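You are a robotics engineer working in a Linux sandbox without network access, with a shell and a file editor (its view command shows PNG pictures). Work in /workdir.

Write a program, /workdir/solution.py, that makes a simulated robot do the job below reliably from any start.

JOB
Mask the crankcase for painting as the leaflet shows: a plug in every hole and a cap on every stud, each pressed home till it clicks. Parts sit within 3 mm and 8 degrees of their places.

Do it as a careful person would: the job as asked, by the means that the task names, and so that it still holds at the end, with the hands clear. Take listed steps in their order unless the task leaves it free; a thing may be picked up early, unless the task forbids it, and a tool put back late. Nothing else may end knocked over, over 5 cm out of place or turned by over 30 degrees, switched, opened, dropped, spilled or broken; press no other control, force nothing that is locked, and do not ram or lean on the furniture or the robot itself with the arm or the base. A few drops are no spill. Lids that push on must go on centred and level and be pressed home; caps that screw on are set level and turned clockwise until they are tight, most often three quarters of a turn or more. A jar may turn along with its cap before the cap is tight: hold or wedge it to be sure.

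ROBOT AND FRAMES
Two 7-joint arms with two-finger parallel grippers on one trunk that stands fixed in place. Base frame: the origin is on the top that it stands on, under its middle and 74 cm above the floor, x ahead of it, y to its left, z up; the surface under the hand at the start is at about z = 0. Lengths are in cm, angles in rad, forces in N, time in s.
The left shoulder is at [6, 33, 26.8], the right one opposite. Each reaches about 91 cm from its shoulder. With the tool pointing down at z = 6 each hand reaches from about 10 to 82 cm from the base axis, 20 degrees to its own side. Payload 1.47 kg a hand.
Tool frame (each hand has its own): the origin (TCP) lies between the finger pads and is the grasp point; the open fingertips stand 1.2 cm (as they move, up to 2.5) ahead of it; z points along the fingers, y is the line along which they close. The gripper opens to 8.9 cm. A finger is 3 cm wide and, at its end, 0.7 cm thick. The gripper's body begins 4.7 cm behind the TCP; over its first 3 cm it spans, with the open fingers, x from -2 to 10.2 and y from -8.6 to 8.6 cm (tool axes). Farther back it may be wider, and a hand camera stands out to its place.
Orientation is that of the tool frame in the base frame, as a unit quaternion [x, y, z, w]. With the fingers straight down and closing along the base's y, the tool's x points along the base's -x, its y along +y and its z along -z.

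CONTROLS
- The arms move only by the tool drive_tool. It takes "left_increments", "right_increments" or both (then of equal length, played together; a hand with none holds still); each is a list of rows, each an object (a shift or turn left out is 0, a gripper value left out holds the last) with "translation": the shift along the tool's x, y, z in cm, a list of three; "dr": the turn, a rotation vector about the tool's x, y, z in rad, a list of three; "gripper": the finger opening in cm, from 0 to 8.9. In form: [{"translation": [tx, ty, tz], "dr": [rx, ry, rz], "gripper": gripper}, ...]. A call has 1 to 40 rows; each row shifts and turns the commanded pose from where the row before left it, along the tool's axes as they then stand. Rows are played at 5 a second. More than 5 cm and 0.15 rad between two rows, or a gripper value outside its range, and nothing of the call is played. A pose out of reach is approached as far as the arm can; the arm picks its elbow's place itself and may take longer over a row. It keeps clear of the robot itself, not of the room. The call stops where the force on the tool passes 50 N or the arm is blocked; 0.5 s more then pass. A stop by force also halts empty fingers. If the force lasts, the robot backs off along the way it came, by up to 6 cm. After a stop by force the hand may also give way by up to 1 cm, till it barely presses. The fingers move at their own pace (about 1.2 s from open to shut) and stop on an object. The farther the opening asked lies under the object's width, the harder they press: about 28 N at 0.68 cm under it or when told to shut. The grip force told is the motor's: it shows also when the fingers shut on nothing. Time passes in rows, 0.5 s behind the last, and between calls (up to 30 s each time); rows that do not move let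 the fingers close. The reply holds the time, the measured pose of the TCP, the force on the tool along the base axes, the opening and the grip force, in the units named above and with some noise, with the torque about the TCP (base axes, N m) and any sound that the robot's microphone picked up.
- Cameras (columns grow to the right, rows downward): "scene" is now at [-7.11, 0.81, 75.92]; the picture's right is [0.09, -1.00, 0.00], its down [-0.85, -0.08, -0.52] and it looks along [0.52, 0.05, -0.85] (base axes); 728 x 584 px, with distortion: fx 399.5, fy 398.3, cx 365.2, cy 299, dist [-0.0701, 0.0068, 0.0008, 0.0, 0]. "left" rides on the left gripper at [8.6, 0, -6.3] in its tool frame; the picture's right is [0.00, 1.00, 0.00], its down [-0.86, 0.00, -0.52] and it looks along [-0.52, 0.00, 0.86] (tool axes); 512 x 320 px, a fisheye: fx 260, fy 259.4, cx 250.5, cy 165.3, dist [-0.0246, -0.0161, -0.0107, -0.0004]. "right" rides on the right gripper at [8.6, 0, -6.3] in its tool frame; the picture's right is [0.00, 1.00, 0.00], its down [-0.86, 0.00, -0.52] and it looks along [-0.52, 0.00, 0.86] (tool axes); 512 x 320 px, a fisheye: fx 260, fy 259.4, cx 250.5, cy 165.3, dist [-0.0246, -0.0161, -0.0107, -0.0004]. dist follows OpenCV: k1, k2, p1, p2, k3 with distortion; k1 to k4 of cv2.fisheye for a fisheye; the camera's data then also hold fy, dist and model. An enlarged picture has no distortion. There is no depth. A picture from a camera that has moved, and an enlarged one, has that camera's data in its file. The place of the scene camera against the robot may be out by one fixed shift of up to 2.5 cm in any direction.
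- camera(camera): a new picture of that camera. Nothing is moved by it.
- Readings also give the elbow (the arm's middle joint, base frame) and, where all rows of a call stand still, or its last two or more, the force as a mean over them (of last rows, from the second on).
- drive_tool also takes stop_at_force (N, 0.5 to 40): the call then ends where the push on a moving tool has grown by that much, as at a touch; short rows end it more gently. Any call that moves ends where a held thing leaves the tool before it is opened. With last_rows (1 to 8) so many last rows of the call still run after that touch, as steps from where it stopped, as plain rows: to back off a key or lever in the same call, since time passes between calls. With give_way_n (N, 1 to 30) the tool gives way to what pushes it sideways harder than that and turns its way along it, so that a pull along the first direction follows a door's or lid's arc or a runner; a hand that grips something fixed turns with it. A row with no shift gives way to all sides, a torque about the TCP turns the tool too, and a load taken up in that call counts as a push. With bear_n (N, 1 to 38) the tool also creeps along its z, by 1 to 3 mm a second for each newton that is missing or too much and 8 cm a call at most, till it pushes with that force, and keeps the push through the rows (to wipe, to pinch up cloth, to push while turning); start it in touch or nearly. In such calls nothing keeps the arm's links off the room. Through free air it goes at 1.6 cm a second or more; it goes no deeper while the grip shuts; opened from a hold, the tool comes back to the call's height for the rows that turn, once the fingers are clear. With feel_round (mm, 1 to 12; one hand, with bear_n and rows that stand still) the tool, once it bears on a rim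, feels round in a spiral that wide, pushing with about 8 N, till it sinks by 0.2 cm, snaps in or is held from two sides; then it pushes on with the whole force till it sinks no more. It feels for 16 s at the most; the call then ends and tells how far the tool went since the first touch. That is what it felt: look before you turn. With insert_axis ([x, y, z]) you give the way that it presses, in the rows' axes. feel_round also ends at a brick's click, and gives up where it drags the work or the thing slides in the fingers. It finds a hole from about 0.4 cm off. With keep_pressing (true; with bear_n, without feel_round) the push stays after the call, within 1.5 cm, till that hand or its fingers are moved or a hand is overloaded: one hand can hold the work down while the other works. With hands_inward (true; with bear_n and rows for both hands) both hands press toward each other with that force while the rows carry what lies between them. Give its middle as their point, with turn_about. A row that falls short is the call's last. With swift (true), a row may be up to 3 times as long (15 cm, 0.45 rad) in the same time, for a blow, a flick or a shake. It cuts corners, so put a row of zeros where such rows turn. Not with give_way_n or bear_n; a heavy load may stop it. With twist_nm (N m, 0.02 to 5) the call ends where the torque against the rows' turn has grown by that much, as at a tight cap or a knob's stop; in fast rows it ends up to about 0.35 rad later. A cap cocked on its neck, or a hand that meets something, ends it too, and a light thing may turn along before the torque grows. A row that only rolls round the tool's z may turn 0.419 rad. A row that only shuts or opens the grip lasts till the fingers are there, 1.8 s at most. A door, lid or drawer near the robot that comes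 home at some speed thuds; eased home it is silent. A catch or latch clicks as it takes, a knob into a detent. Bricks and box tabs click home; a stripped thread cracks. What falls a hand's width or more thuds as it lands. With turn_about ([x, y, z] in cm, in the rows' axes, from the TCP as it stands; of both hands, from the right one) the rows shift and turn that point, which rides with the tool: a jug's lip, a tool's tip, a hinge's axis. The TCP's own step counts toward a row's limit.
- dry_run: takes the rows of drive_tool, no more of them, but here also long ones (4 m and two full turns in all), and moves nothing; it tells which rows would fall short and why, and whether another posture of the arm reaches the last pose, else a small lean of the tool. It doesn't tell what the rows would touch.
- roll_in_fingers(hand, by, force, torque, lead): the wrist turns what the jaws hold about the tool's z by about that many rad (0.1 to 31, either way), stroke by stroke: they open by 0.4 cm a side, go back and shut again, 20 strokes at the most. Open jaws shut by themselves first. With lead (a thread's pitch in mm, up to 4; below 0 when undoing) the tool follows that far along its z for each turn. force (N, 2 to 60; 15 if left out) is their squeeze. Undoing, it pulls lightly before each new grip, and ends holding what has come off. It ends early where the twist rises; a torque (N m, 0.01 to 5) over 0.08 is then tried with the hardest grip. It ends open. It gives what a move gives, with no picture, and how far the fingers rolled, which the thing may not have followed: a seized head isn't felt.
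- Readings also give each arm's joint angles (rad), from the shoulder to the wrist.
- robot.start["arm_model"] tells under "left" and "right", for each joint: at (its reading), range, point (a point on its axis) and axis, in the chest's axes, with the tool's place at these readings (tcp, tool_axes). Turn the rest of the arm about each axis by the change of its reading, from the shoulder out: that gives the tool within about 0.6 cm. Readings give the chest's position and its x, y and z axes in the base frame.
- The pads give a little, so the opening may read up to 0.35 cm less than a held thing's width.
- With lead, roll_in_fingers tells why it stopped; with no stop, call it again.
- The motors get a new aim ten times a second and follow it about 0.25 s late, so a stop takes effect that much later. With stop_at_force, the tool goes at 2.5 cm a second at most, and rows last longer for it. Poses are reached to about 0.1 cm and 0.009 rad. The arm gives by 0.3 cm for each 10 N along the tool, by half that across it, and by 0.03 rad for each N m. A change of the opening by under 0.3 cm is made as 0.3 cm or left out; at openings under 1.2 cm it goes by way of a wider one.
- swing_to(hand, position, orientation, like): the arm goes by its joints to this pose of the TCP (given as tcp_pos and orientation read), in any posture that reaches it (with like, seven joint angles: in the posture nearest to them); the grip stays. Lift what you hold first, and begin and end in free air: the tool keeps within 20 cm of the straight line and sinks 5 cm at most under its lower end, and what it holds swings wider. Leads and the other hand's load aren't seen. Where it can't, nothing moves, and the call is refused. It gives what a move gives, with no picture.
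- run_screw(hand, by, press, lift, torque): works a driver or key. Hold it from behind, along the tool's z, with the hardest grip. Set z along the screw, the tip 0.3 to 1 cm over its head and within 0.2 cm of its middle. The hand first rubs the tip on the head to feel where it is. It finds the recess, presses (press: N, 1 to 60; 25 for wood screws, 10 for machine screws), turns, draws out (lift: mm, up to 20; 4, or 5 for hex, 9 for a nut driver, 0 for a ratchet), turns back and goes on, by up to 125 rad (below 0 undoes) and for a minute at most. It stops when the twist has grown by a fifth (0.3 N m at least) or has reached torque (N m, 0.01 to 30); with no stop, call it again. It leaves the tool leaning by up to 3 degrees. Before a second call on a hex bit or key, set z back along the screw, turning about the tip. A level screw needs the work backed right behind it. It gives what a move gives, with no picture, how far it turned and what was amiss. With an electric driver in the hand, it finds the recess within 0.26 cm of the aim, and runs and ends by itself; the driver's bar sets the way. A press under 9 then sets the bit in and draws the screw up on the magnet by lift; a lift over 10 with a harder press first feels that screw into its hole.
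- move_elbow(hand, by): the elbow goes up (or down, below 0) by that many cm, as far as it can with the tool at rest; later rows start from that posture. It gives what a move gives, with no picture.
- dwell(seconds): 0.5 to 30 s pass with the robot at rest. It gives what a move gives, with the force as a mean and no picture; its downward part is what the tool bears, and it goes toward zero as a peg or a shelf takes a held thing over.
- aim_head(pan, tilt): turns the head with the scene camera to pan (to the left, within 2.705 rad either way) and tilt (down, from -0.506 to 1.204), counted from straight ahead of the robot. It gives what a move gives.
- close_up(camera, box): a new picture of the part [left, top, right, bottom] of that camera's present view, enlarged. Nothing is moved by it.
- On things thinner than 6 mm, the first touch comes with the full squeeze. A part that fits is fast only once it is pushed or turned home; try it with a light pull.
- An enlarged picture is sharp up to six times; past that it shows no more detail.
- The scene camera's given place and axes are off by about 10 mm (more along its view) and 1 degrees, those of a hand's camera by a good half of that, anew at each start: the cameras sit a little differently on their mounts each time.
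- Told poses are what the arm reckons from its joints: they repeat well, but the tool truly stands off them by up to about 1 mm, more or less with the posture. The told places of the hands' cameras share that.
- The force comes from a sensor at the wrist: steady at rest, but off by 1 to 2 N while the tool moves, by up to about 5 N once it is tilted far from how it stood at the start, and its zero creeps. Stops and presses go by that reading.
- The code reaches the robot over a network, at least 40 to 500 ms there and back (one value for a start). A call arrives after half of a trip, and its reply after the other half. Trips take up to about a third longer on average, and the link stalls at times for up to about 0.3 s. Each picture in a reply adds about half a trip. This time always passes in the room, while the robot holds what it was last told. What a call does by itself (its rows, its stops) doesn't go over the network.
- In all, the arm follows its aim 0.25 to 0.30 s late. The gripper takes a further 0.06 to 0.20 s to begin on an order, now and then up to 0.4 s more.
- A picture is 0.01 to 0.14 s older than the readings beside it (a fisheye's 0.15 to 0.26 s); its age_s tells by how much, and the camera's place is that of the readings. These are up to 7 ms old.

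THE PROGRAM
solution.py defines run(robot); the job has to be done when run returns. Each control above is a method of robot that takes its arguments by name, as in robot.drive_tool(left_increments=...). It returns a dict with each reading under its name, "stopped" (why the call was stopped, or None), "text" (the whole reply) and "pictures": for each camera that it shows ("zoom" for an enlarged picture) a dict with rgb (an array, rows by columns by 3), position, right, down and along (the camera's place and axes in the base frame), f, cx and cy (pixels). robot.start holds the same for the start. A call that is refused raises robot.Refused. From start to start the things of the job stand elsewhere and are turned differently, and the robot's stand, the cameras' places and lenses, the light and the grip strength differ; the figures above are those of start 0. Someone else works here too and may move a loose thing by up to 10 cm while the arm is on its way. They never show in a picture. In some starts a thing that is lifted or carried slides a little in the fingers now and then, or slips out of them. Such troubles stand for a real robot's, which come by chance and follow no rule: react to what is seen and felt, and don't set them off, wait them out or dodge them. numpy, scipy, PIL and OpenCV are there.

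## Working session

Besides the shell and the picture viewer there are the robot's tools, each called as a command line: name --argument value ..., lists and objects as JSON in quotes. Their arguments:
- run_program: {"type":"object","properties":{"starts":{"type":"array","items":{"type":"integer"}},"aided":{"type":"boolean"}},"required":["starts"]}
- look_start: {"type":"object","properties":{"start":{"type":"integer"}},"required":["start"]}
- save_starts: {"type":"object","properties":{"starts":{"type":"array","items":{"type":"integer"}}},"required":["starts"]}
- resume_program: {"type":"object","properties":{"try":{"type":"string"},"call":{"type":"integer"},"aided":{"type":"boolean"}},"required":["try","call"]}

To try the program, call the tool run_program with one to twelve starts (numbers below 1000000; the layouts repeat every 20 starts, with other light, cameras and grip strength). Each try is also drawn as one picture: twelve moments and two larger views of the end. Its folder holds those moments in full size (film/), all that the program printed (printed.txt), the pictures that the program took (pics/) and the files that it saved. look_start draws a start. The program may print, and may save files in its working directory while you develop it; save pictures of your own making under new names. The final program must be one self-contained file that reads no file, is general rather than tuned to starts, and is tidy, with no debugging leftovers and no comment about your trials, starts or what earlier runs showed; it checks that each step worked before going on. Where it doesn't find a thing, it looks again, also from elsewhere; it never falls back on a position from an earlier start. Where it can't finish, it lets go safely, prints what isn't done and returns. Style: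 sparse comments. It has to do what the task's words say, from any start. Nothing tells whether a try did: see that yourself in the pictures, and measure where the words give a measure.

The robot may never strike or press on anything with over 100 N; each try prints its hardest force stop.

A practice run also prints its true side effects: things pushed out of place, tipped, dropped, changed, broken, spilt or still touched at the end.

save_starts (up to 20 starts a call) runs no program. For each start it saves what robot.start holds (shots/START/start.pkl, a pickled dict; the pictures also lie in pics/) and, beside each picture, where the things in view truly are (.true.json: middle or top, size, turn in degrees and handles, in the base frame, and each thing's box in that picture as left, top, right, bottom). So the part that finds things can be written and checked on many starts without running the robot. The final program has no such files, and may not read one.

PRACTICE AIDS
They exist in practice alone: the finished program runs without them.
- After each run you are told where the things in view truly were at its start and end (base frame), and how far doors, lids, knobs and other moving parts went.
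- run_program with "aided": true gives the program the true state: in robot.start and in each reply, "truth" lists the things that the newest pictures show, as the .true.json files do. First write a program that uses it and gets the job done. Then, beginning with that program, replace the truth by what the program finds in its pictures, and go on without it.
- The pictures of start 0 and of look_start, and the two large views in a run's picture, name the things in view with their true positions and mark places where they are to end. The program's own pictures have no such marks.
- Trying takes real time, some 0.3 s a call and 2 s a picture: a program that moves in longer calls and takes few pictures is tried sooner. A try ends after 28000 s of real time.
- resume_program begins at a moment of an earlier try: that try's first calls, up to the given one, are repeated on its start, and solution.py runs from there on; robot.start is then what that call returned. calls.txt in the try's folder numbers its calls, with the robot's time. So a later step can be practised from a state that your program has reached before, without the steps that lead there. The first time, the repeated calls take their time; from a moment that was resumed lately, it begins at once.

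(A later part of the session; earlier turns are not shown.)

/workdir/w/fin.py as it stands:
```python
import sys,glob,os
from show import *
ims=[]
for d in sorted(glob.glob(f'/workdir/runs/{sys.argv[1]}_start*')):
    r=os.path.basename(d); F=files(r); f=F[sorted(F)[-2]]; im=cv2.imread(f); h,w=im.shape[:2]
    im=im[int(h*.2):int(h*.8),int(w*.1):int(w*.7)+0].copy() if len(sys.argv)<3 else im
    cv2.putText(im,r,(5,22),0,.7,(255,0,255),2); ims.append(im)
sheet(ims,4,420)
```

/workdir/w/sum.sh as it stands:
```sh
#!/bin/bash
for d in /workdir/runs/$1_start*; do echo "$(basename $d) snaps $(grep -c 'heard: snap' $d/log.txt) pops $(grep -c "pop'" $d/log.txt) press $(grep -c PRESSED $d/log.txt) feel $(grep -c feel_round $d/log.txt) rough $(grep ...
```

run_program --starts '[28,30,31,33,34,36,37,39,41,52,55,62]'

```text
start 28: the program ran to its end; ended at 1284 s after 990 calls; force stops 0; side effects: none; picture: runs/024_start28/film.png
truly, at the start (base frame, cm): small plug middle [53.4, 17.1, 1.2], turned -7.0 degrees; small plug middle [36.9, 4.4, 1.9], turned 132.0 degrees; small plug middle [47.9, 19.6, 1.9], turned 17.0 degrees; small plug middle [37.0, 8.5, 2.6], turned -90.0 degrees; small plug middle [37.0, 12.6, 2.6], turned -180.0 degrees; small plug middle [43.3, 4.8, 1.9], turned -2.0 degrees; small plug middle [33.9, 23.7, 1.9], turned -25.0 degrees; small plug middle [48.7, 0.8, 1.9], turned -6.0 degrees; medium plug middle [49.8, 10.3, 2.6], turned -55.0 degrees; medium plug middle [38.0, 22.8, 2.6], turned -146.0 degrees; large plug middle [31.0, -29.1, 2.6], turned 140.0 degrees; large plug middle [40.9, -37.7, 2.6], turned 163.0 degrees; wide plug middle [31.3, -42.8, 2.6], turned -82.0 degrees; stud cap middle [50.4, -29.2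, 1.9], turned 32.0 degrees; stud cap middle [35.9, -50.6, 0.7], turned -88.0 degrees; stud cap middle [51.9, 1.1, 1.9], turned -2.0 degrees
truly, at the end (base frame, cm): small plug middle [29.9, -6.4, 5.2], turned -126.0 degrees; small plug middle [41.4, 0.3, 5.2], turned 178.0 degrees; small plug middle [34.6, -24.4, 5.2], turned -22.0 degrees; small plug middle [45.3, -6.4, 5.2], turned -108.0 degrees; small plug middle [44.1, -18.6, 5.2], turned 145.0 degrees; small plug middle [40.5, -24.4, 5.2], turned -69.0 degrees; small plug middle [31.1, -18.6, 5.2], turned -22.0 degrees; small plug middle [33.7, 0.3, 5.2], turned 25.0 degrees; medium plug middle [40.2, -20.4, 5.3], turned -85.0 degrees; medium plug middle [33.8, -15.0, 5.3], turned 169.0 degrees; large plug middle [35.4, -20.2, 5.3], turned 156.0 degrees; large plug middle [39.8, -15.0, 5.3], turned -167.0 degrees; wide plug middle [37.6, -6.4, 5.3], turned -22.0 degrees; stud cap middle [41.2, -3.9, 6.1], turned 76.0 degrees; stud cap middle [41.2, -8.9, 6.1], turned 119.0 degrees; stud cap middle [34.0, -8.9, 6.1], turned -43.0 degrees
Trying again: stopped (right hand): the held thing left the tool; the commanded pose is now the measured one
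Trying again: the fingers did not get the stud cap
Trying again: the fingers did not get the stud cap
Every plug and cap is home.

start 30: the program ran to its end; ended at 1343 s after 962 calls; force stops 0; side effects: none; picture: runs/024_start30/film.png
truly, at the start (base frame, cm): small plug middle [36.9, 36.2, 0.7], turned 95.0 degrees; small plug middle [28.5, 14.3, 1.9], turned 32.0 degrees; small plug middle [29.2, 31.1, 1.9], turned -46.0 degrees; small plug middle [32.0, 18.5, 2.6], turned -90.0 degrees; small plug middle [50.0, 31.5, 0.7], turned -45.0 degrees; small plug middle [43.5, 12.4, 1.9], turned -108.0 degrees; small plug middle [39.4, 28.9, 1.9], turned -76.0 degrees; small plug middle [35.0, 14.4, 1.9], turned 126.0 degrees; medium plug middle [33.2, 27.2, 2.6], turned 93.0 degrees; medium plug middle [45.0, 24.1, 2.6], turned 147.0 degrees; large plug middle [45.6, 1.0, 2.6], turned 103.0 degrees; large plug middle [34.0, -42.6, 1.4], turned -111.0 degrees; wide plug middle [26.4, -36.7, 2.6], turned -110.0 degrees; stud cap middle [26.6, -20.6, 2.0], turned -15.0 degrees; stud cap middle [36.2, -30.9, 2.0], turned -168.0 degrees; stud cap middle [43.8, 7.3, 2.0], turned 159.0 degrees
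truly, at the end (base frame, cm): small plug middle [26.1, -8.6, 5.2], turned 158.0 degrees; small plug middle [35.5, -14.4, 5.2], turned -68.0 degrees; small plug middle [24.9, 3.6, 5.2], turned 12.0 degrees; small plug middle [28.7, 10.3, 5.2], turned -135.0 degrees; small plug middle [40.3, 3.6, 5.2], turned -38.0 degrees; small plug middle [29.6, -14.4, 5.2], turned -19.0 degrees; small plug middle [39.1, -8.6, 5.2], turned -53.0 degrees; small plug middle [36.4, 10.3, 5.2], turned 177.0 degrees; medium plug middle [35.2, -10.4, 5.3], turned 48.0 degrees; medium plug middle [28.8, -5.0, 5.3], turned 101.0 degrees; large plug middle [34.8, -5.0, 5.3], turned 103.0 degrees; large plug middle [30.4, -10.2, 5.3], turned -52.0 degrees; wide plug middle [32.6, 3.6, 5.3], turned -53.0 degrees; stud cap middle [36.2, 6.2, 6.1], turned -87.0 degrees; stud cap middle [36.2, 1.1, 6.1], turned -74.0 degrees; stud cap middle [29.0, 6.2, 6.1], turned 178.0 degrees
Every plug and cap is home.

start 31: the program ran to its end; ended at 1658 s after 1072 calls; force stops 0; side effects: none; picture: runs/024_start31/film.png
truly, at the start (base frame, cm): small plug middle [29.0, 29.1, 1.9], turned -179.0 degrees; small plug middle [26.6, 15.2, 1.9], turned 153.0 degrees; small plug middle [44.9, 21.6, 1.9], turned 147.0 degrees; small plug middle [30.7, 14.0, 1.9], turned -134.0 degrees; small plug middle [40.0, 26.7, 1.9], turned -170.0 degrees; small plug middle [36.0, 18.5, 2.6], turned -90.0 degrees; small plug middle [46.1, 32.8, 1.9], turned -160.0 degrees; small plug middle [46.8, 18.0, 1.9], turned -97.0 degrees; medium plug middle [41.0, 33.4, 2.6], turned -72.0 degrees; medium plug middle [33.3, 30.1, 2.6], turned 12.0 degrees; large plug middle [45.0, -4.4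, 2.6], turned 66.0 degrees; large plug middle [34.4, -40.2, 1.4], turned 63.0 degrees; wide plug middle [42.3, -37.7, 2.6], turned -57.0 degrees; stud cap middle [41.9, -20.4, 2.0], turned -72.0 degrees; stud cap middle [30.6, -25.0, 2.0], turned -31.0 degrees; stud cap middle [45.1, 1.4, 2.0], turned 51.0 degrees
truly, at the end (base frame, cm): small plug middle [39.0, -8.6, 5.2], turned -113.0 degrees; small plug middle [26.0, -8.6, 5.2], turned -157.0 degrees; small plug middle [29.6, -14.3, 5.2], turned -27.0 degrees; small plug middle [35.5, -14.3, 5.2], turned -19.0 degrees; small plug middle [36.4, 10.3, 5.2], turned 173.0 degrees; small plug middle [40.2, 3.6, 5.2], turned -100.0 degrees; small plug middle [24.8, 3.6, 5.2], turned 88.0 degrees; small plug middle [28.7, 10.3, 5.2], turned 25.0 degrees; medium plug middle [35.1, -10.4, 5.3], turned -131.0 degrees; medium plug middle [28.7, -5.0, 5.3], turned -48.0 degrees; large plug middle [34.7, -5.0, 5.3], turned 66.0 degrees; large plug middle [30.3, -10.2, 5.3], turned 107.0 degrees; wide plug middle [32.5, 3.6, 5.3], turned 3.0 degrees; stud cap middle [36.1, 6.2, 6.1], turned -82.0 degrees; stud cap middle [36.1, 1.1, 6.1], turned -58.0 degrees; stud cap middle [28.9, 6.2, 6.1], turned 81.0 degrees
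Trying again: the small plug has been moved
Trying again: stopped (right hand): the held thing left the tool; the commanded pose is now the measured one
Every plug and cap is home.

start 33: the program ran to its end; ended at 1411 s after 1026 calls; force stops 0; side effects: none; picture: runs/024_start33/film.png
truly, at the start (base frame, cm): small plug middle [48.4, 25.4, 1.9], turned -133.0 degrees; small plug middle [36.5, 8.9, 1.9], turned -81.0 degrees; small plug middle [48.4, 20.6, 1.9], turned 180.0 degrees; small plug middle [40.5, 9.9, 1.9], turned 24.0 degrees; small plug middle [32.8, 21.1, 1.9], turned 90.0 degrees; small plug middle [50.4, -6.1, 1.9], turned -126.0 degrees; small plug middle [56.2, 28.3, 0.7], turned 171.0 degrees; small plug middle [49.8, 10.4, 1.9], turned -101.0 degrees; medium plug middle [40.7, 21.7, 2.6], turned 116.0 degrees; medium plug middle [31.5, 28.0, 2.6], turned 130.0 degrees; large plug middle [33.5, -27.5, 2.6], turned -90.0 degrees; large plug middle [30.9, -38.9, 2.6], turned 163.0 degrees; wide plug middle [39.3, -38.1, 2.6], turned -137.0 degrees; stud cap middle [44.8, -26.0, 2.0], turned -27.0 degrees; stud cap middle [49.2, -33.8, 2.0], turned -119.0 degrees; stud cap middle [35.7, -22.8, 2.0], turned 178.0 degrees
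truly, at the end (base frame, cm): small plug middle [31.1, -13.6, 5.2], turned 7.0 degrees; small plug middle [33.7, 5.3, 5.2], turned 130.0 degrees; small plug middle [29.9, -1.4, 5.2], turned 86.0 degrees; small plug middle [34.6, -19.4, 5.2], turned -52.0 degrees; small plug middle [45.3, -1.4, 5.2], turned 94.0 degrees; small plug middle [41.4, 5.3, 5.2], turned 178.0 degrees; small plug middle [44.1, -13.6, 5.2], turned 153.0 degrees; small plug middle [40.5, -19.4, 5.2], turned -63.0 degrees; medium plug middle [33.8, -10.0, 5.3], turned 70.0 degrees; medium plug middle [40.2, -15.4, 5.3], turned 70.0 degrees; large plug middle [39.8, -10.0, 5.3], turned -60.0 degrees; large plug middle [35.4, -15.2, 5.3], turned -166.0 degrees; wide plug middle [37.6, -1.4, 5.3], turned -77.0 degrees; stud cap middle [34.0, -3.9, 6.1], turned 124.0 degrees; stud cap middle [41.2, 1.2, 6.1], turned 100.0 degrees; stud cap middle [34.0, 1.2, 6.1], turned 124.0 degrees
Trying again: out of reach
Trying again: the fingers did not get the stud cap
Every plug and cap is home.

start 34: the program ran to its end; ended at 1425 s after 1009 calls; force stops 0; side effects: none; picture: runs/024_start34/film.png
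truly, at the start (base frame, cm): small plug middle [51.8, 26.7, 1.9], turned 47.0 degrees; small plug middle [50.4, 14.9, 1.9], turned -175.0 degrees; small plug middle [47.0, 25.6, 1.9], turned -119.0 degrees; small plug middle [48.5, -0.6, 1.9], turned -120.0 degrees; small plug middle [33.1, 22.1, 1.9], turned 134.0 degrees; small plug middle [51.3, 4.5, 1.9], turned -116.0 degrees; small plug middle [39.9, 27.9, 1.9], turned -74.0 degrees; small plug middle [47.4, 9.6, 1.9], turned -118.0 degrees; medium plug middle [38.9, 20.8, 2.6], turned 56.0 degrees; medium plug middle [46.7, 32.4, 1.1], turned 173.0 degrees; large plug middle [44.4, -25.6, 2.6], turned 1.0 degrees; large plug middle [49.3, -36.5, 2.6], turned -112.0 degrees; wide plug middle [36.1, -39.1, 2.6], turned -67.0 degrees; stud cap middle [51.1, -13.9, 2.0], turned 44.0 degrees; stud cap middle [38.9, -48.1, 0.8], turned 155.0 degrees; stud cap middle [48.4, -6.3, 2.0], turned -101.0 degrees
truly, at the end (base frame, cm): small plug middle [29.9, -1.4, 5.2], turned 65.0 degrees; small plug middle [40.5, -19.4, 5.2], turned -45.0 degrees; small plug middle [31.1, -13.6, 5.2], turned 13.0 degrees; small plug middle [41.4, 5.3, 5.2], turned -179.0 degrees; small plug middle [34.6, -19.4, 5.2], turned 0.0 degrees; small plug middle [33.7, 5.3, 5.2], turned 163.0 degrees; small plug middle [44.1, -13.6, 5.2], turned -56.0 degrees; small plug middle [45.3, -1.4, 5.2], turned 118.0 degrees; medium plug middle [33.8, -10.0, 5.3], turned 10.0 degrees; medium plug middle [40.2, -15.4, 5.3], turned 55.0 degrees; large plug middle [35.4, -15.2, 5.3], turned 16.0 degrees; large plug middle [39.8, -10.0, 5.3], turned -82.0 degrees; wide plug middle [37.6, -1.4, 5.3], turned -22.0 degrees; stud cap middle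 [41.2, 1.2, 6.1], turned 76.0 degrees; stud cap middle [41.2, -3.9, 6.1], turned -44.0 degrees; stud cap middle [34.0, 1.2, 6.1], turned -88.0 degrees
Every plug and cap is home.

start 36: the program ran to its end; ended at 1202 s after 911 calls; force stops 0; side effects: none; picture: runs/024_start36/film.png
truly, at the start (base frame, cm): small plug middle [35.1, 36.0, 0.7], turned 92.0 degrees; small plug middle [44.1, -7.0, 1.9], turned -95.0 degrees; small plug middle [36.4, 26.5, 1.9], turned 12.0 degrees; small plug middle [43.5, 17.4, 1.9], turned -143.0 degrees; small plug middle [40.8, 29.9, 1.9], turned 66.0 degrees; small plug middle [46.7, 8.1, 1.9], turned 26.0 degrees; small plug middle [44.9, 25.0, 1.9], turned 19.0 degrees; small plug middle [39.5, 14.3, 1.9], turned -97.0 degrees; medium plug middle [29.4, 31.3, 2.6], turned -124.0 degrees; medium plug middle [44.5, 29.0, 2.6], turned 55.0 degrees; large plug middle [28.5, -22.5, 2.6], turned -90.0 degrees; large plug middle [36.8, -41.2, 1.4], turned -18.0 degrees; wide plug middle [29.4, -39.1, 2.2], turned 67.0 degrees; stud cap middle [46.6, 1.7, 2.0], turned -110.0 degrees; stud cap middle [42.5, -40.9, 0.8], turned -77.0 degrees; stud cap middle [33.0, -19.9, 2.0], turned 22.0 degrees
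truly, at the end (base frame, cm): small plug middle [26.1, -8.6, 5.2], turned -176.0 degrees; small plug middle [28.7, 10.3, 5.2], turned 86.0 degrees; small plug middle [24.8, 3.6, 5.2], turned 41.0 degrees; small plug middle [40.2, 3.6, 5.2], turned 116.0 degrees; small plug middle [39.1, -8.6, 5.2], turned -4.0 degrees; small plug middle [35.5, -14.4, 5.2], turned -41.0 degrees; small plug middle [29.6, -14.4, 5.2], turned -25.0 degrees; small plug middle [36.4, 10.3, 5.2], turned 36.0 degrees; medium plug middle [35.2, -10.4, 5.3], turned -154.0 degrees; medium plug middle [28.7, -5.0, 5.3], turned 10.0 degrees; large plug middle [34.7, -5.0, 5.3], turned -38.0 degrees; large plug middle [30.4, -10.2, 5.3], turned 43.0 degrees; wide plug middle [32.5, 3.6, 5.3], turned 180.0 degrees; stud cap middle [28.9, 6.1, 6.1], turned 51.0 degrees; stud cap middle [36.1, 1.1, 6.1], turned -47.0 degrees; stud cap middle [28.9, 1.1, 6.1], turned 108.0 degrees
Trying again: stopped (left hand): the held thing left the tool; the commanded pose is now the measured one
Every plug and cap is home.

start 37: the program ran to its end; ended at 1638 s after 1021 calls; force stops 0; side effects: none; picture: runs/024_start37/film.png
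truly, at the start (base frame, cm): small plug middle [39.2, 26.0, 1.9], turned -73.0 degrees; small plug middle [38.1, 15.2, 1.9], turned -153.0 degrees; small plug middle [28.3, 27.3, 1.9], turned -112.0 degrees; small plug middle [46.7, -7.1, 1.9], turned -111.0 degrees; small plug middle [28.6, 32.5, 1.9], turned 66.0 degrees; small plug middle [46.1, 1.7, 1.9], turned -42.0 degrees; small plug middle [32.6, 32.6, 1.9], turned -115.0 degrees; small plug middle [45.8, 15.3, 1.9], turned -69.0 degrees; medium plug middle [50.1, 24.4, 1.1], turned 68.0 degrees; medium plug middle [39.3, 33.2, 2.6], turned 79.0 degrees; large plug middle [41.2, -21.6, 2.6], turned 121.0 degrees; large plug middle [33.3, -33.9, 2.6], turned -122.0 degrees; wide plug middle [44.3, -39.7, 2.0], turned -172.0 degrees; stud cap middle [46.0, -14.7, 2.0], turned -119.0 degrees; stud cap middle [39.6, -34.5, 2.0], turned -129.0 degrees; stud cap middle [46.5, -23.3, 2.0], turned -177.0 degrees
truly, at the end (base frame, cm): small plug middle [29.6, -14.4, 5.2], turned -4.0 degrees; small plug middle [35.5, -14.4, 5.2], turned -51.0 degrees; small plug middle [39.1, -8.6, 5.2], turned -35.0 degrees; small plug middle [36.4, 10.3, 5.2], turned 100.0 degrees; small plug middle [24.9, 3.6, 5.2], turned -90.0 degrees; small plug middle [26.1, -8.6, 5.2], turned 158.0 degrees; small plug middle [40.3, 3.6, 5.2], turned 116.0 degrees; small plug middle [28.7, 10.3, 5.2], turned 7.0 degrees; medium plug middle [35.2, -10.4, 5.3], turned -87.0 degrees; medium plug middle [28.8, -5.0, 5.3], turned 19.0 degrees; large plug middle [34.8, -5.0, 5.3], turned 151.0 degrees; large plug middle [30.4, -10.2, 5.3], turned -77.0 degrees; wide plug middle [32.6, 3.6, 5.3], turned -80.0 degrees; stud cap middle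 [29.0, 6.1, 6.1], turned 160.0 degrees; stud cap middle [36.2, 1.1, 6.1], turned 3.0 degrees; stud cap middle [29.0, 1.1, 6.1], turned 121.0 degrees
Trying again: the small plug has been moved
Every plug and cap is home.

start 39: the program ran to its end; ended at 1437 s after 982 calls; force stops 0; side effects: none; picture: runs/024_start39/film.png
truly, at the start (base frame, cm): small plug middle [46.3, 21.4, 1.9], turned -23.0 degrees; small plug middle [48.7, 13.8, 1.9], turned -52.0 degrees; small plug middle [38.5, 24.1, 1.9], turned -23.0 degrees; small plug middle [36.1, 9.7, 1.9], turned -7.0 degrees; small plug middle [45.1, 28.4, 1.9], turned -167.0 degrees; small plug middle [51.8, 1.7, 1.9], turned -51.0 degrees; small plug middle [34.6, 25.0, 1.9], turned -100.0 degrees; small plug middle [51.5, -5.7, 1.9], turned -160.0 degrees; medium plug middle [40.6, 28.0, 2.6], turned 178.0 degrees; medium plug middle [50.3, 20.6, 2.6], turned 149.0 degrees; large plug middle [33.5, -27.5, 2.6], turned -90.0 degrees; large plug middle [43.7, -36.5, 2.6], turned -92.0 degrees; wide plug middle [47.7, -30.0, 2.6], turned -22.0 degrees; stud cap middle [45.3, -23.1, 1.9], turned -137.0 degrees; stud cap middle [34.2, -40.0, 1.9], turned -105.0 degrees; stud cap middle [51.4, -9.7, 1.9], turned -142.0 degrees
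truly, at the end (base frame, cm): small plug middle [34.6, -19.4, 5.2], turned -26.0 degrees; small plug middle [29.9, -1.4, 5.2], turned -118.0 degrees; small plug middle [45.3, -1.4, 5.2], turned 95.0 degrees; small plug middle [40.5, -19.4, 5.2], turned -15.0 degrees; small plug middle [31.1, -13.6, 5.2], turned -28.0 degrees; small plug middle [41.4, 5.3, 5.2], turned 177.0 degrees; small plug middle [44.1, -13.6, 5.2], turned -118.0 degrees; small plug middle [33.7, 5.3, 5.2], turned 106.0 degrees; medium plug middle [40.2, -15.4, 5.3], turned 118.0 degrees; medium plug middle [33.8, -10.0, 5.3], turned 105.0 degrees; large plug middle [35.4, -15.2, 5.3], turned -60.0 degrees; large plug middle [39.8, -10.0, 5.3], turned -47.0 degrees; wide plug middle [37.6, -1.4, 5.3], turned 8.0 degrees; stud cap middle [34.0, 1.2, 6.1], turned 118.0 degrees; stud cap middle [34.0, -3.9, 6.1], turned 156.0 degrees; stud cap middle [41.2, 1.2, 6.1], turned -38.0 degrees
Trying again: the small plug has been moved
Every plug and cap is home.

start 41: the program ran to its end; ended at 1434 s after 995 calls; force stops 0; side effects: none; picture: runs/024_start41/film.png
truly, at the start (base frame, cm): small plug middle [31.8, 28.6, 1.9], turned 36.0 degrees; small plug middle [27.1, 9.9, 1.9], turned 24.0 degrees; small plug middle [41.4, 21.4, 1.9], turned 96.0 degrees; small plug middle [32.3, 9.6, 1.9], turned -24.0 degrees; small plug middle [32.8, 22.5, 1.9], turned 85.0 degrees; small plug middle [43.4, -19.4, 1.9], turned 3.0 degrees; small plug middle [45.2, 16.9, 1.9], turned -150.0 degrees; small plug middle [45.6, 10.9, 1.9], turned -166.0 degrees; medium plug middle [27.7, 26.1, 2.6], turned -45.0 degrees; medium plug middle [42.3, 26.1, 2.6], turned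 -132.0 degrees; large plug middle [28.5, -27.5, 2.6], turned -90.0 degrees; large plug middle [39.3, -32.1, 2.6], turned -61.0 degrees; wide plug middle [44.1, -38.8, 2.6], turned 177.0 degrees; stud cap middle [34.2, -28.2, 2.0], turned -161.0 degrees; stud cap middle [35.5, -46.0, 0.8], turned -70.0 degrees; stud cap middle [42.6, -25.2, 2.0], turned 158.0 degrees
truly, at the end (base frame, cm): small plug middle [39.1, -13.6, 5.2], turned -94.0 degrees; small plug middle [40.3, -1.4, 5.2], turned 93.0 degrees; small plug middle [29.6, -19.4, 5.2], turned -4.0 degrees; small plug middle [28.7, 5.3, 5.2], turned 78.0 degrees; small plug middle [26.1, -13.6, 5.2], turned -1.0 degrees; small plug middle [36.4, 5.3, 5.2], turned 167.0 degrees; small plug middle [35.5, -19.4, 5.2], turned -38.0 degrees; small plug middle [24.9, -1.4, 5.2], turned 62.0 degrees; medium plug middle [28.8, -10.0, 5.3], turned -47.0 degrees; medium plug middle [35.2, -15.4, 5.3], turned 154.0 degrees; large plug middle [30.4, -15.2, 5.3], turned -75.0 degrees; large plug middle [34.8, -10.0, 5.3], turned -17.0 degrees; wide plug middle [32.6, -1.4, 5.3], turned -128.0 degrees; stud cap middle [36.2, 1.1, 6.1], turned -56.0 degrees; stud cap middle [36.2, -3.9, 6.1], turned -46.0 degrees; stud cap middle [29.0, 1.1, 6.1], turned 88.0 degrees
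Trying again: stopped (left hand): the held thing left the tool; the commanded pose is now the measured one
Trying again: the medium plug slipped in the fingers
Every plug and cap is home.

start 52: the program ran to its end; ended at 1463 s after 1003 calls; force stops 0; side effects: none; picture: runs/024_start52/film.png
truly, at the start (base frame, cm): small plug middle [28.4, 30.8, 1.9], turned 33.0 degrees; small plug middle [31.8, 19.7, 1.9], turned 43.0 degrees; small plug middle [32.0, 27.5, 2.6], turned -90.0 degrees; small plug middle [36.1, 19.2, 1.9], turned -19.0 degrees; small plug middle [30.6, 40.1, 1.3], turned 118.0 degrees; small plug middle [44.0, 19.0, 1.9], turned -106.0 degrees; small plug middle [46.5, 26.1, 1.9], turned 86.0 degrees; small plug middle [43.1, 22.9, 1.9], turned -99.0 degrees; medium plug middle [44.3, 33.6, 2.6], turned 115.0 degrees; medium plug middle [34.1, 35.5, 2.6], turned 109.0 degrees; large plug middle [31.4, -15.7, 2.6], turned 5.0 degrees; large plug middle [28.4, -35.7, 1.4], turned 128.0 degrees; wide plug middle [37.0, -23.4, 2.6], turned 71.0 degrees; stud cap middle [43.2, -18.7, 2.0], turned -145.0 degrees; stud cap middle [26.3, -24.0, 2.0], turned -127.0 degrees; stud cap middle [45.9, 11.4, 2.0], turned -92.0 degrees
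truly, at the end (base frame, cm): small plug middle [24.8, 8.6, 5.2], turned 87.0 degrees; small plug middle [35.5, -9.3, 5.2], turned 73.0 degrees; small plug middle [40.2, 8.7, 5.2], turned -121.0 degrees; small plug middle [29.6, -9.3, 5.2], turned -30.0 degrees; small plug middle [26.1, -3.6, 5.2], turned 56.0 degrees; small plug middle [28.7, 15.3, 5.2], turned 16.0 degrees; small plug middle [36.4, 15.3, 5.2], turned 74.0 degrees; small plug middle [39.1, -3.5, 5.2], turned -57.0 degrees; medium plug middle [28.8, 0.0, 5.3], turned 56.0 degrees; medium plug middle [35.2, -5.3, 5.3], turned 50.0 degrees; large plug middle [34.8, 0.1, 5.3], turned 20.0 degrees; large plug middle [30.4, -5.1, 5.3], turned 173.0 degrees; wide plug middle [32.5, 8.7, 5.3], turned 116.0 degrees; stud cap middle [28.9, 11.2, 6.1], turned 97.0 degrees; stud cap middle [36.2, 11.2, 6.1], turned -44.0 degrees; stud cap middle [28.9, 6.1, 6.1], turned 15.0 degrees
Trying again: the fingers did not get the small plug
Every plug and cap is home.

start 55: the program ran to its end; ended at 1699 s after 1162 calls; force stops 0; side effects: none; picture: runs/024_start55/film.png
truly, at the start (base frame, cm): small plug middle [28.0, 22.5, 2.6], turned -90.0 degrees; small plug middle [28.0, 18.5, 2.6], turned -90.0 degrees; small plug middle [38.3, 33.9, 1.9], turned -105.0 degrees; small plug middle [45.3, 9.2, 1.9], turned -68.0 degrees; small plug middle [39.4, 26.7, 1.9], turned -123.0 degrees; small plug middle [45.7, 4.9, 1.9], turned -16.0 degrees; small plug middle [52.3, 21.6, 0.7], turned -29.0 degrees; small plug middle [38.5, 14.8, 1.9], turned 33.0 degrees; medium plug middle [47.1, 32.0, 2.6], turned 13.0 degrees; medium plug middle [33.1, 32.6, 2.6], turned -36.0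 degrees; large plug middle [39.6, -20.8, 2.6], turned -111.0 degrees; large plug middle [30.6, -35.8, 2.6], turned 34.0 degrees; wide plug middle [42.6, -37.3, 2.6], turned -177.0 degrees; stud cap middle [26.4, -18.3, 1.9], turned -121.0 degrees; stud cap middle [27.6, -27.8, 1.9], turned -121.0 degrees; stud cap middle [44.9, -11.9, 1.9], turned -106.0 degrees
truly, at the end (base frame, cm): small plug middle [24.9, 3.6, 5.2], turned -154.0 degrees; small plug middle [40.3, 3.6, 5.2], turned -102.0 degrees; small plug middle [26.1, -8.6, 5.2], turned -65.0 degrees; small plug middle [29.6, -14.4, 5.2], turned -25.0 degrees; small plug middle [39.1, -8.6, 5.2], turned -90.0 degrees; small plug middle [35.5, -14.4, 5.2], turned -47.0 degrees; small plug middle [28.7, 10.3, 5.2], turned -43.0 degrees; small plug middle [36.4, 10.3, 5.2], turned 174.0 degrees; medium plug middle [35.2, -10.4, 5.3], turned -47.0 degrees; medium plug middle [28.8, -5.0, 5.3], turned -96.0 degrees; large plug middle [34.8, -5.0, 5.3], turned -81.0 degrees; large plug middle [30.4, -10.2, 5.3], turned 64.0 degrees; wide plug middle [32.6, 3.6, 5.3], turned -121.0 degrees; stud cap middle [29.0, 1.1, 6.1], turned -57.0 degrees; stud cap middle [36.2, 6.1, 6.1], turned -42.0 degrees; stud cap middle [29.0, 6.1, 6.1], turned 102.0 degrees
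Trying again: stopped (right hand): the held thing left the tool; the commanded pose is now the measured one
Trying again: the small plug does not lie as it should
Trying again: the wide plug slipped in the fingers
Every plug and cap is home.

start 62: the program ran to its end; ended at 1761 s after 993 calls; force stops 0; side effects: none; picture: runs/024_start62/film.png
truly, at the start (base frame, cm): small plug middle [29.9, 30.8, 1.9], turned 155.0 degrees; small plug middle [43.9, 4.7, 1.9], turned 126.0 degrees; small plug middle [30.6, 27.5, 1.9], turned -148.0 degrees; small plug middle [44.0, 9.9, 1.9], turned -63.0 degrees; small plug middle [42.5, 26.5, 1.9], turned -170.0 degrees; small plug middle [45.4, -5.0, 1.9], turned -103.0 degrees; small plug middle [45.8, 34.1, 1.9], turned -35.0 degrees; small plug middle [26.2, 14.7, 1.9], turned -53.0 degrees; medium plug middle [26.6, 27.0, 2.6], turned 166.0 degrees; medium plug middle [37.7, 36.1, 1.1], turned -177.0 degrees; large plug middle [29.9, -20.5, 2.6], turned -19.0 degrees; large plug middle [45.3, -35.7, 2.6], turned 173.0 degrees; wide plug middle [37.6, -40.7, 1.4], turned -61.0 degrees; stud cap middle [34.4, -22.7, 1.9], turned 107.0 degrees; stud cap middle [37.4, -34.6, 1.9], turned 93.0 degrees; stud cap middle [46.5, -23.1, 1.9], turned -106.0 degrees
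truly, at the end (base frame, cm): small plug middle [24.9, 3.6, 5.2], turned -14.0 degrees; small plug middle [35.5, -14.4, 5.2], turned -63.0 degrees; small plug middle [40.3, 3.6, 5.2], turned 93.0 degrees; small plug middle [28.7, 10.3, 5.2], turned 3.0 degrees; small plug middle [39.1, -8.6, 5.2], turned -33.0 degrees; small plug middle [29.6, -14.4, 5.2], turned -4.0 degrees; small plug middle [26.1, -8.6, 5.2], turned -25.0 degrees; small plug middle [36.4, 10.3, 5.2], turned 154.0 degrees; medium plug middle [28.8, -5.0, 5.3], turned 136.0 degrees; medium plug middle [35.2, -10.4, 5.3], turned 12.0 degrees; large plug middle [30.4, -10.2, 5.3], turned -4.0 degrees; large plug middle [34.8, -5.0, 5.3], turned -143.0 degrees; wide plug middle [32.6, 3.6, 5.3], turned 14.0 degrees; stud cap middle [29.0, 6.2, 6.1], turned 58.0 degrees; stud cap middle [36.2, 1.1, 6.1], turned -30.0 degrees; stud cap middle [36.2, 6.2, 6.1], turned -51.0 degrees
Trying again: stopped (right hand): the held thing left the tool; the commanded pose is now the measured one
Trying again: stopped (left hand): the held thing left the tool; the commanded pose is now the measured one
Every plug and cap is home.
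```

```bash
cd /workdir; w/sum.sh 024; cd w; python3 fin.py 024
```

```text
024_start28 snaps 17 pops 0 press 0 feel 0 rough 0 slide 0 missing 0
[722 516] fill_one TROUBLE stopped (right hand): the held thing left the tool; the commanded pose is now the m
[888 630] fill_one TROUBLE the fingers did not get the stud cap
[919 651] fill_one TROUBLE the fingers did not get the stud cap
024_start30 snaps 17 pops 0 press 0 feel 0 rough 0 slide 0 missing 0
024_start31 snaps 17 pops 0 press 0 feel 0 rough 1 slide 1 missing 0
[129 111] fill_one TROUBLE the small plug has been moved
[248 206] fill_one TROUBLE stopped (right hand): the held thing left the tool; the commanded pose is now the m
024_start33 snaps 17 pops 0 press 0 feel 0 rough 0 slide 0 missing 0
[917 668] fill_one TROUBLE out of reach
[947 688] fill_one TROUBLE the fingers did not get the stud cap
024_start34 snaps 17 pops 0 press 0 feel 1 rough 0 slide 0 missing 0
024_start36 snaps 17 pops 0 press 0 feel 1 rough 0 slide 0 missing 0
[423 300] fill_one TROUBLE stopped (left hand): the held thing left the tool; the commanded pose is now the me
024_start37 snaps 17 pops 0 press 1 feel 2 rough 0 slide 0 missing 0
[160 137] fill_one TROUBLE the small plug has been moved
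024_start39 snaps 17 pops 0 press 0 feel 1 rough 0 slide 0 missing 0
[268 215] fill_one TROUBLE the small plug has been moved
024_start41 snaps 17 pops 0 press 0 feel 0 rough 2 slide 2 missing 0
[569 435] fill_one TROUBLE stopped (left hand): the held thing left the tool; the commanded pose is now the me
[592 452] fill_one TROUBLE the medium plug slipped in the fingers
024_start52 snaps 17 pops 0 press 0 feel 1 rough 2 slide 2 missing 0
[203 160] fill_one TROUBLE the fingers did not get the small plug
024_start55 snaps 17 pops 0 press 0 feel 0 rough 0 slide 0 missing 0
[369 285] fill_one TROUBLE stopped (right hand): the held thing left the tool; the commanded pose is now the m
[497 374] fill_one TROUBLE the small plug does not lie as it should
[877 665] fill_one TROUBLE the wide plug slipped in the fingers
024_start62 snaps 17 pops 0 press 0 feel 0 rough 0 slide 0 missing 0
[227 200] fill_one TROUBLE stopped (right hand): the held thing left the tool; the commanded pose is now the m
[615 533] fill_one TROUBLE stopped (left hand): the held thing left the tool; the commanded pose is now the me
```

View /workdir/w/m.png

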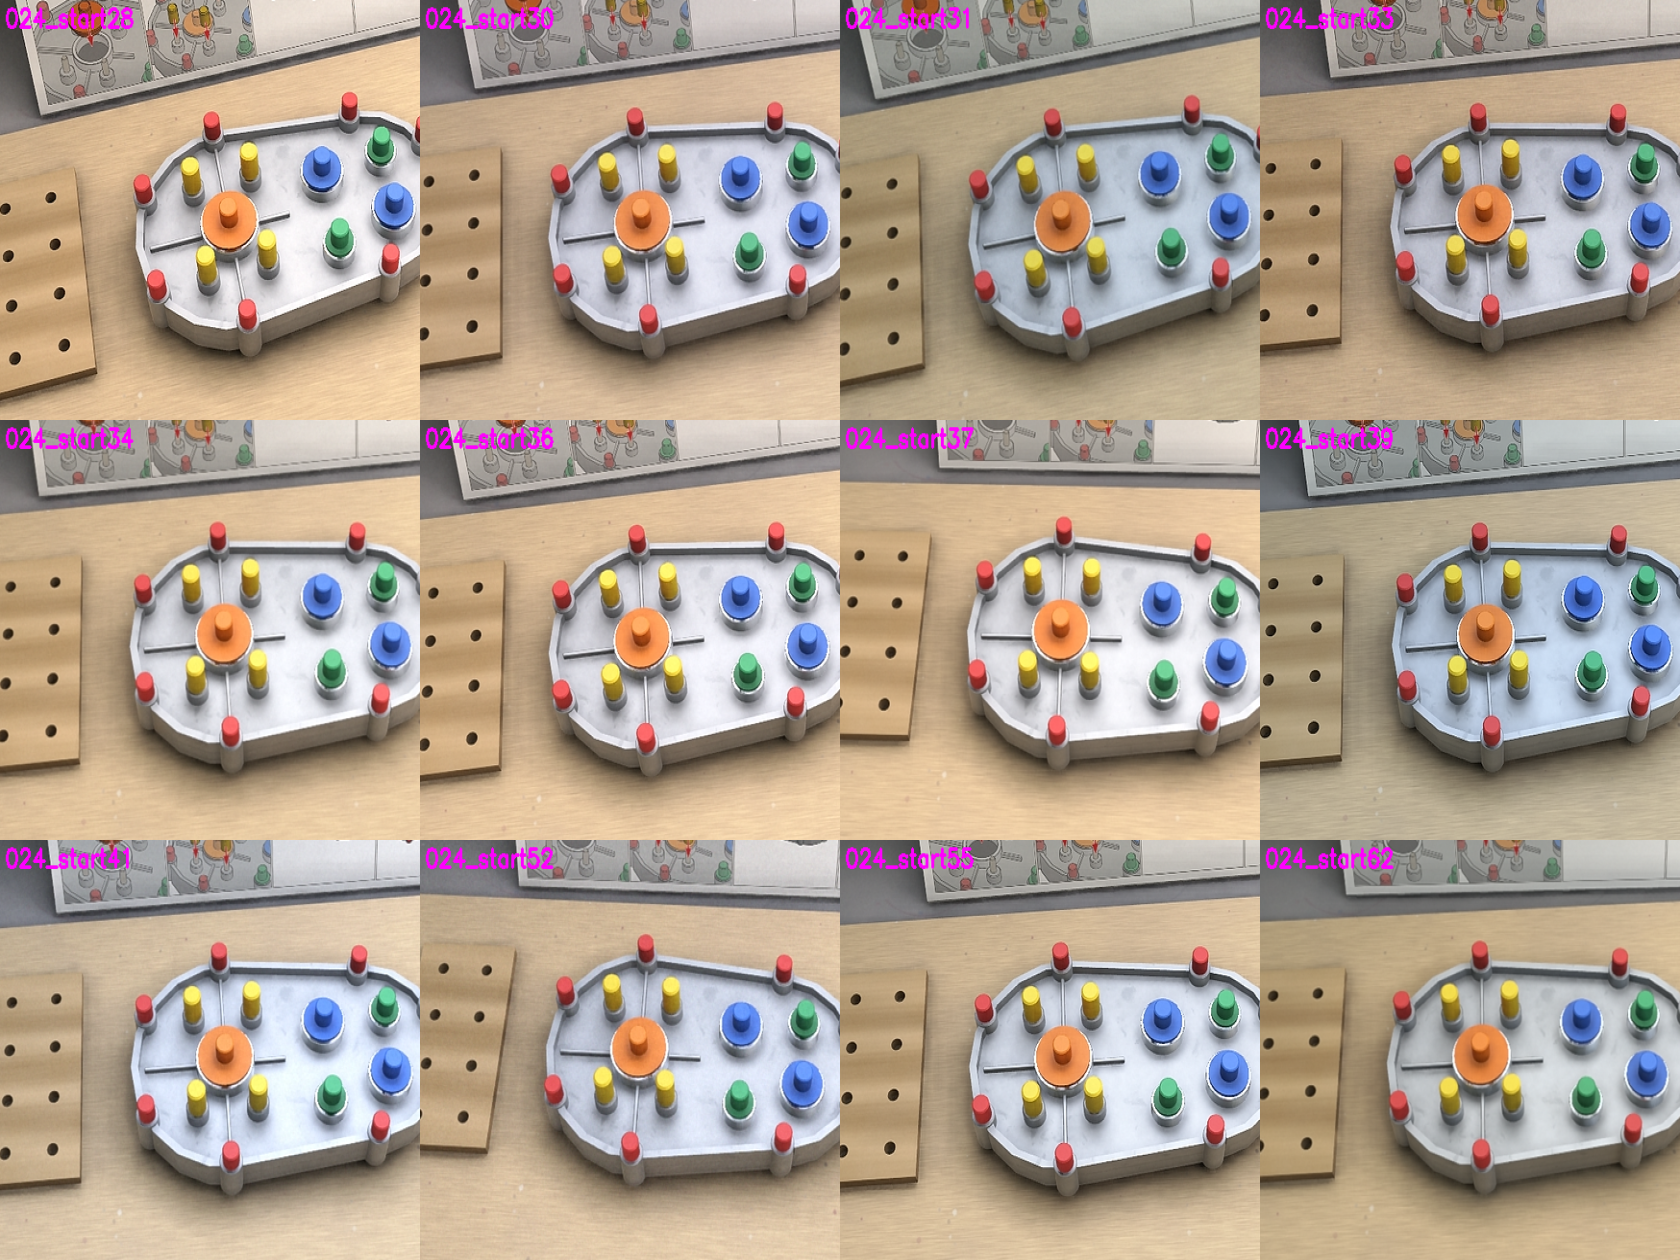

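```bash
cd /workdir/runs; echo 55; awk -F'[][ ]' '$2>=369 && $2<=530' 024_start55/log.txt | grep "inspect\|TROUBLE\|cost" | cut -c1-200; grep -A40 "^\[369" 024_start55/log.txt | grep "cost\|drive" | cut -c1-200 | head -30; echo 33; grep -B12 "out of reach" 024_start33/log.txt | cut -c1-200 | head -16;  grep -B14 "did not get" 024_start33/log.txt 024_start28/log.txt -h | grep -v "travel\|drive . [12] {}" | cut -c1-200
```

```text
55
[369 285] travel TROUBLE stopped (right hand): the held thing left the tool; the commanded pose is now the measured one
[369 285] insert TROUBLE stopped (right hand): the held thing left the tool; the commanded pose is now the measured one
[369 285] fill_one TROUBLE stopped (right hand): the held thing left the tool; the commanded pose is now the measured one
[384 295] inspect right [ 44.75 -16.86   2.1 ] 1.7s small plug [ 44.71 -16.77   1.9 ] tilt 90 az 151 e 0.01 
[408 313] inspect right [ 38.17 -28.6    1.89] 1.2s small plug [ 38.23 -28.6    1.9 ] tilt 90 az -30 e 0.01 
[430 328] inspect right [ 38.15 -28.62   1.89] 1.0s small plug [ 38.23 -28.69   2.  ] tilt 91 az -29 e 0.011 
[455 345] inspect right [ 38.23 -28.64   2.  ] 0.9s small plug [ 38.16 -28.64   1.9 ] tilt 90 az -30 e 0.011 
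[480 362] inspect right [ 38.13 -28.57   1.91] 0.8s small plug [ 38.18 -28.63   1.99] tilt 90 az -30 e 0.01 
[497 374] fill_one TROUBLE the small plug does not lie as it should
[509 384] inspect right [ 37.82 -28.47   2.1 ] 0.8s small plug [ 38.16 -28.63   1.9 ] tilt 90 az -30 e 0.011
[370 286]   drive r 2 {} [ 47.06 -17.41  19.84] F [ 0.9 -0.3  0. ] w 2.99 0.1  
      cost 0.40 ang 90 G [-0.85  0.    1.96] w 1.4/2.6 tool [ 45.06 -16.96   3.86] z [-0. -0. -1.] q [ 0.14  0.09  0.25  2.4  -0.04  0.66 -2.22] 
      cost 3.52 ang 90 G [-0.85  0.    1.96] w 1.4/2.6 tool [ 37.88 -28.38   3.86] z [ 0.  0. -1.] q [-0.09 -0.23  0.25  2.75  0.1   0.62  0.59]
[385 296]   drive r 2 {} [ 44.75 -16.55  10.11] F [ 0.3  0.  -0.1] w 2.6 0.1  
[389 298]   drive r 2 {'stop_at_force': 8} [ 45.   -17.01   5.8 ] F [ 0.5 -0.3  0.2] w 2.6 0.1  
[390 298]   drive r 8 {'stop_at_force': 5} [ 45.   -16.99   3.87] F [ 0.5 -0.1 -0.2] w 2.6 0.1  
[391 299]   drive r 2 {} [ 45.   -16.99   3.88] F [ 0.4 -0.2  0.3] w 1.35 27.8  
[392 300]   drive r 2 {'stop_at_force': 9} [ 44.96 -17.05   5.8 ] F [ 0.3  0.  -0.3] w 1.35 28.2  
[393 300]   drive r 2 {} [ 44.99 -17.01   8.34] F [ 0.5 -0.1 -0.1] w 1.33 27.9  
[397 305]   drive r 3 {'stop_at_force': 4} [ 37.81 -28.34   4.86] F [ 0.3 -0.1  0. ] w 1.33 28.2  
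[398 306]   drive r 12 {'stop_at_force': 3} [ 37.86 -28.41   3.87] F [ 0.2 -0.1  0.1] w 1.33 27.8 stopped in row 12 (right hand): the force on the tool changed by as much as 
[399 307]   drive r 1 {} [ 37.86 -28.41   3.87] F [0.2 0.  0. ] w 1.33 28.1  
[400 308]   drive r 2 {} [ 37.86 -28.41   3.86] F [ 0.   0.  -0.2] w 2.6 0.0  
[401 308]   drive r 2 {} [ 37.82 -28.44   5.82] F [ 0.1 -0.1 -0.3] w 2.6 0.1  
[402 309]   drive r 2 {} [ 37.86 -28.44   8.4 ] F [ 0.1 -0.2 -0.1] w 2.6 0.0  
      cost 0.92 ang 105 G [-0.31  0.    2.43] w 1.4/2.6 tool [ 37.96 -28.43   4.17] z [-0.23  0.13 -0.97] q [-0.19 -0.08  0.25  2.55  0.21  0.9   0.44] 
      cost 3.95 ang 105 G [-0.31  0.    2.43] w 1.4/2.6 tool [ 37.94 -28.42   4.17] z [-0.22  0.13 -0.97] q [-0.19 -0.08  0.25  2.56  0.21  0.9   0.43]
[409 314]   drive r 2 {} [ 38.43 -28.47   9.94] F [ 0.4 -0.4 -0.2] w 2.6 0.1  
33
[899 656]   drive r 26 {'stop_at_force': 6} [32.35 -2.28  7.1 ] F [ 1.3 -0.4  5.7] w 1.47 28.1  
[900 657]   drive r 1 {} [32.39 -2.31  6.99] F [ 0.9 -2.   8.6] w 1.47 28.1  ['heard: snap']
[901 657]   drive r 1 {} [32.39 -2.31  6.99] F [0.6 0.5 0.7] w 1.47 27.5  
[902 658]   drive r 2 {} [32.39 -2.3   6.99] F [0.5 0.5 0.4] w 2.69 0.1  
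[903 658]   drive r 2 {} [32.4  -2.32  9.  ] F [0.3 0.6 0.2] w 2.69 0.0  
[904 658]   drive r 2 {} [32.41 -2.35 11.54] F [ 0.2  0.5 -0.1] w 2.69 0.0  
[907 660]   travel r [ 19.75 -35.1   48.65] 0.0s
[910 662] FOLLOW 0.003 -0.006 0.000 
[910 663] survey 0.5s st(35.6,-22.9)
[910 663] ==== fill stud cap clock 1242.8
[912 665]   travel r [ 38.97 -30.63  12.33] 0.0s
[915 666]   travel r [ 33.65 -30.41  10.63] 0.0s
[917 668] inspect TROUBLE out of reach
[917 668] fill_one TROUBLE out of reach
[935 680] plan  0.0s none
[935 681] plan  1.0s 
      cost 4.02 ang 0 G [-0.7  -1.25  2.2 ] w 2.5/3.7 tool [ 35.76 -23.01   4.26] z [-0.01 -0.26 -0.97] q [ 0.2  -0.18  0.25  2.67 -0.26  0.79  2.27] 
      cost 0.89 ang 0 G [-0.7  -1.25  2.2 ] w 2.5/3.7 tool [ 46.92 -38.4    4.15] z [ 0.  0. -1.] q [-0.38  0.05  0.25  2.44 -0.02  0.65  2.5 ]
[940 683]   single fit stud cap [ 35.74 -22.87   1.95] tilt 90 az 177 e 0.007 moved [-0.02  0.04  0.  ]
[941 684]   drive r 2 {'stop_at_force': 8} [ 35.69 -23.01   6.28] F [0.2 0.4 0. ] w 3.68 0.0  
[942 684]   drive r 7 {'stop_at_force': 5} [ 35.66 -23.01   4.22] F [0.2 0.3 0. ] w 3.68 0.1  
[947 688] fill_one TROUBLE the fingers did not get the stud cap
--
[876 623] inspect right [51.9   1.07  2.1 ] 0.8s stud cap [52.    1.06  2.04] tilt 85 az -89 e 0.013
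[876 623] plan  0.3s 
      cost 3.95 ang -53 G [1.48 0.   2.04] w 1.5/2.3 tool [51.36  2.16  4.58] z [ 0.2  -0.54 -0.82] q [ 1.05  0.73 -0.25  1.47 -0.39  1.28 -0.47] 
      cost 1.45 ang -53 G [1.48 0.   2.04] w 1.5/2.3 tool [32.1  -7.21  7.37] z [ 0.56 -0.56 -0.61] q [ 1.48  0.15 -0.25  2.37 -0.82  1.25  2.53]
[881 626]   single fit stud cap [52.02  1.04  2.04] tilt 85 az -89 e 0.015 moved [ 0.02 -0.02  0.  ]
[882 627]   drive r 2 {'stop_at_force': 8} [50.88  2.11  6.55] F [ 0.1 -0.2 -0.2] w 2.31 0.0  
[883 628]   drive r 7 {'stop_at_force': 5} [51.42  2.03  4.64] F [ 0.2 -0.3 -0.1] w 2.31 0.1  
[888 630] fill_one TROUBLE the fingers did not get the stud cap
--
[907 644] plan  1.0s 
      cost 3.09 ang 0 G [-1.2  -1.25  2.  ] w 2.5/3.7 tool [49.32  9.78  4.19] z [ 0.24  0.07 -0.97] q [ 0.58  0.51  0.25  1.85 -0.43  0.61  0.82] 
      cost 1.44 ang 0 G [-1.2  -1.25  2.  ] w 2.5/3.7 tool [ 46.49 -43.72   3.95] z [ 0.  0. -1.] q [-0.51  0.07  0.25  2.42 -0.03  0.65  2.38]
[911 647]   single fit stud cap [48.72  9.59  1.95] tilt 90 az -73 e 0.004 moved [0.03 0.   0.  ]
[912 647]   drive r 2 {'stop_at_force': 8} [49.29  9.77  6.18] F [ 0.  -0.2 -0.2] w 3.67 0.0  
[913 648]   drive r 7 {'stop_at_force': 5} [49.36  9.8   4.12] F [ 0.2 -0.3 -0.2] w 3.67 0.1  
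[915 649]   drive r 2 {'stop_at_force': 9} [49.28  9.82  6.13] F [ 0.2 -0.2 -0.3] w 1.99 27.7  
[919 651] fill_one TROUBLE the fingers did not get the stud cap
```

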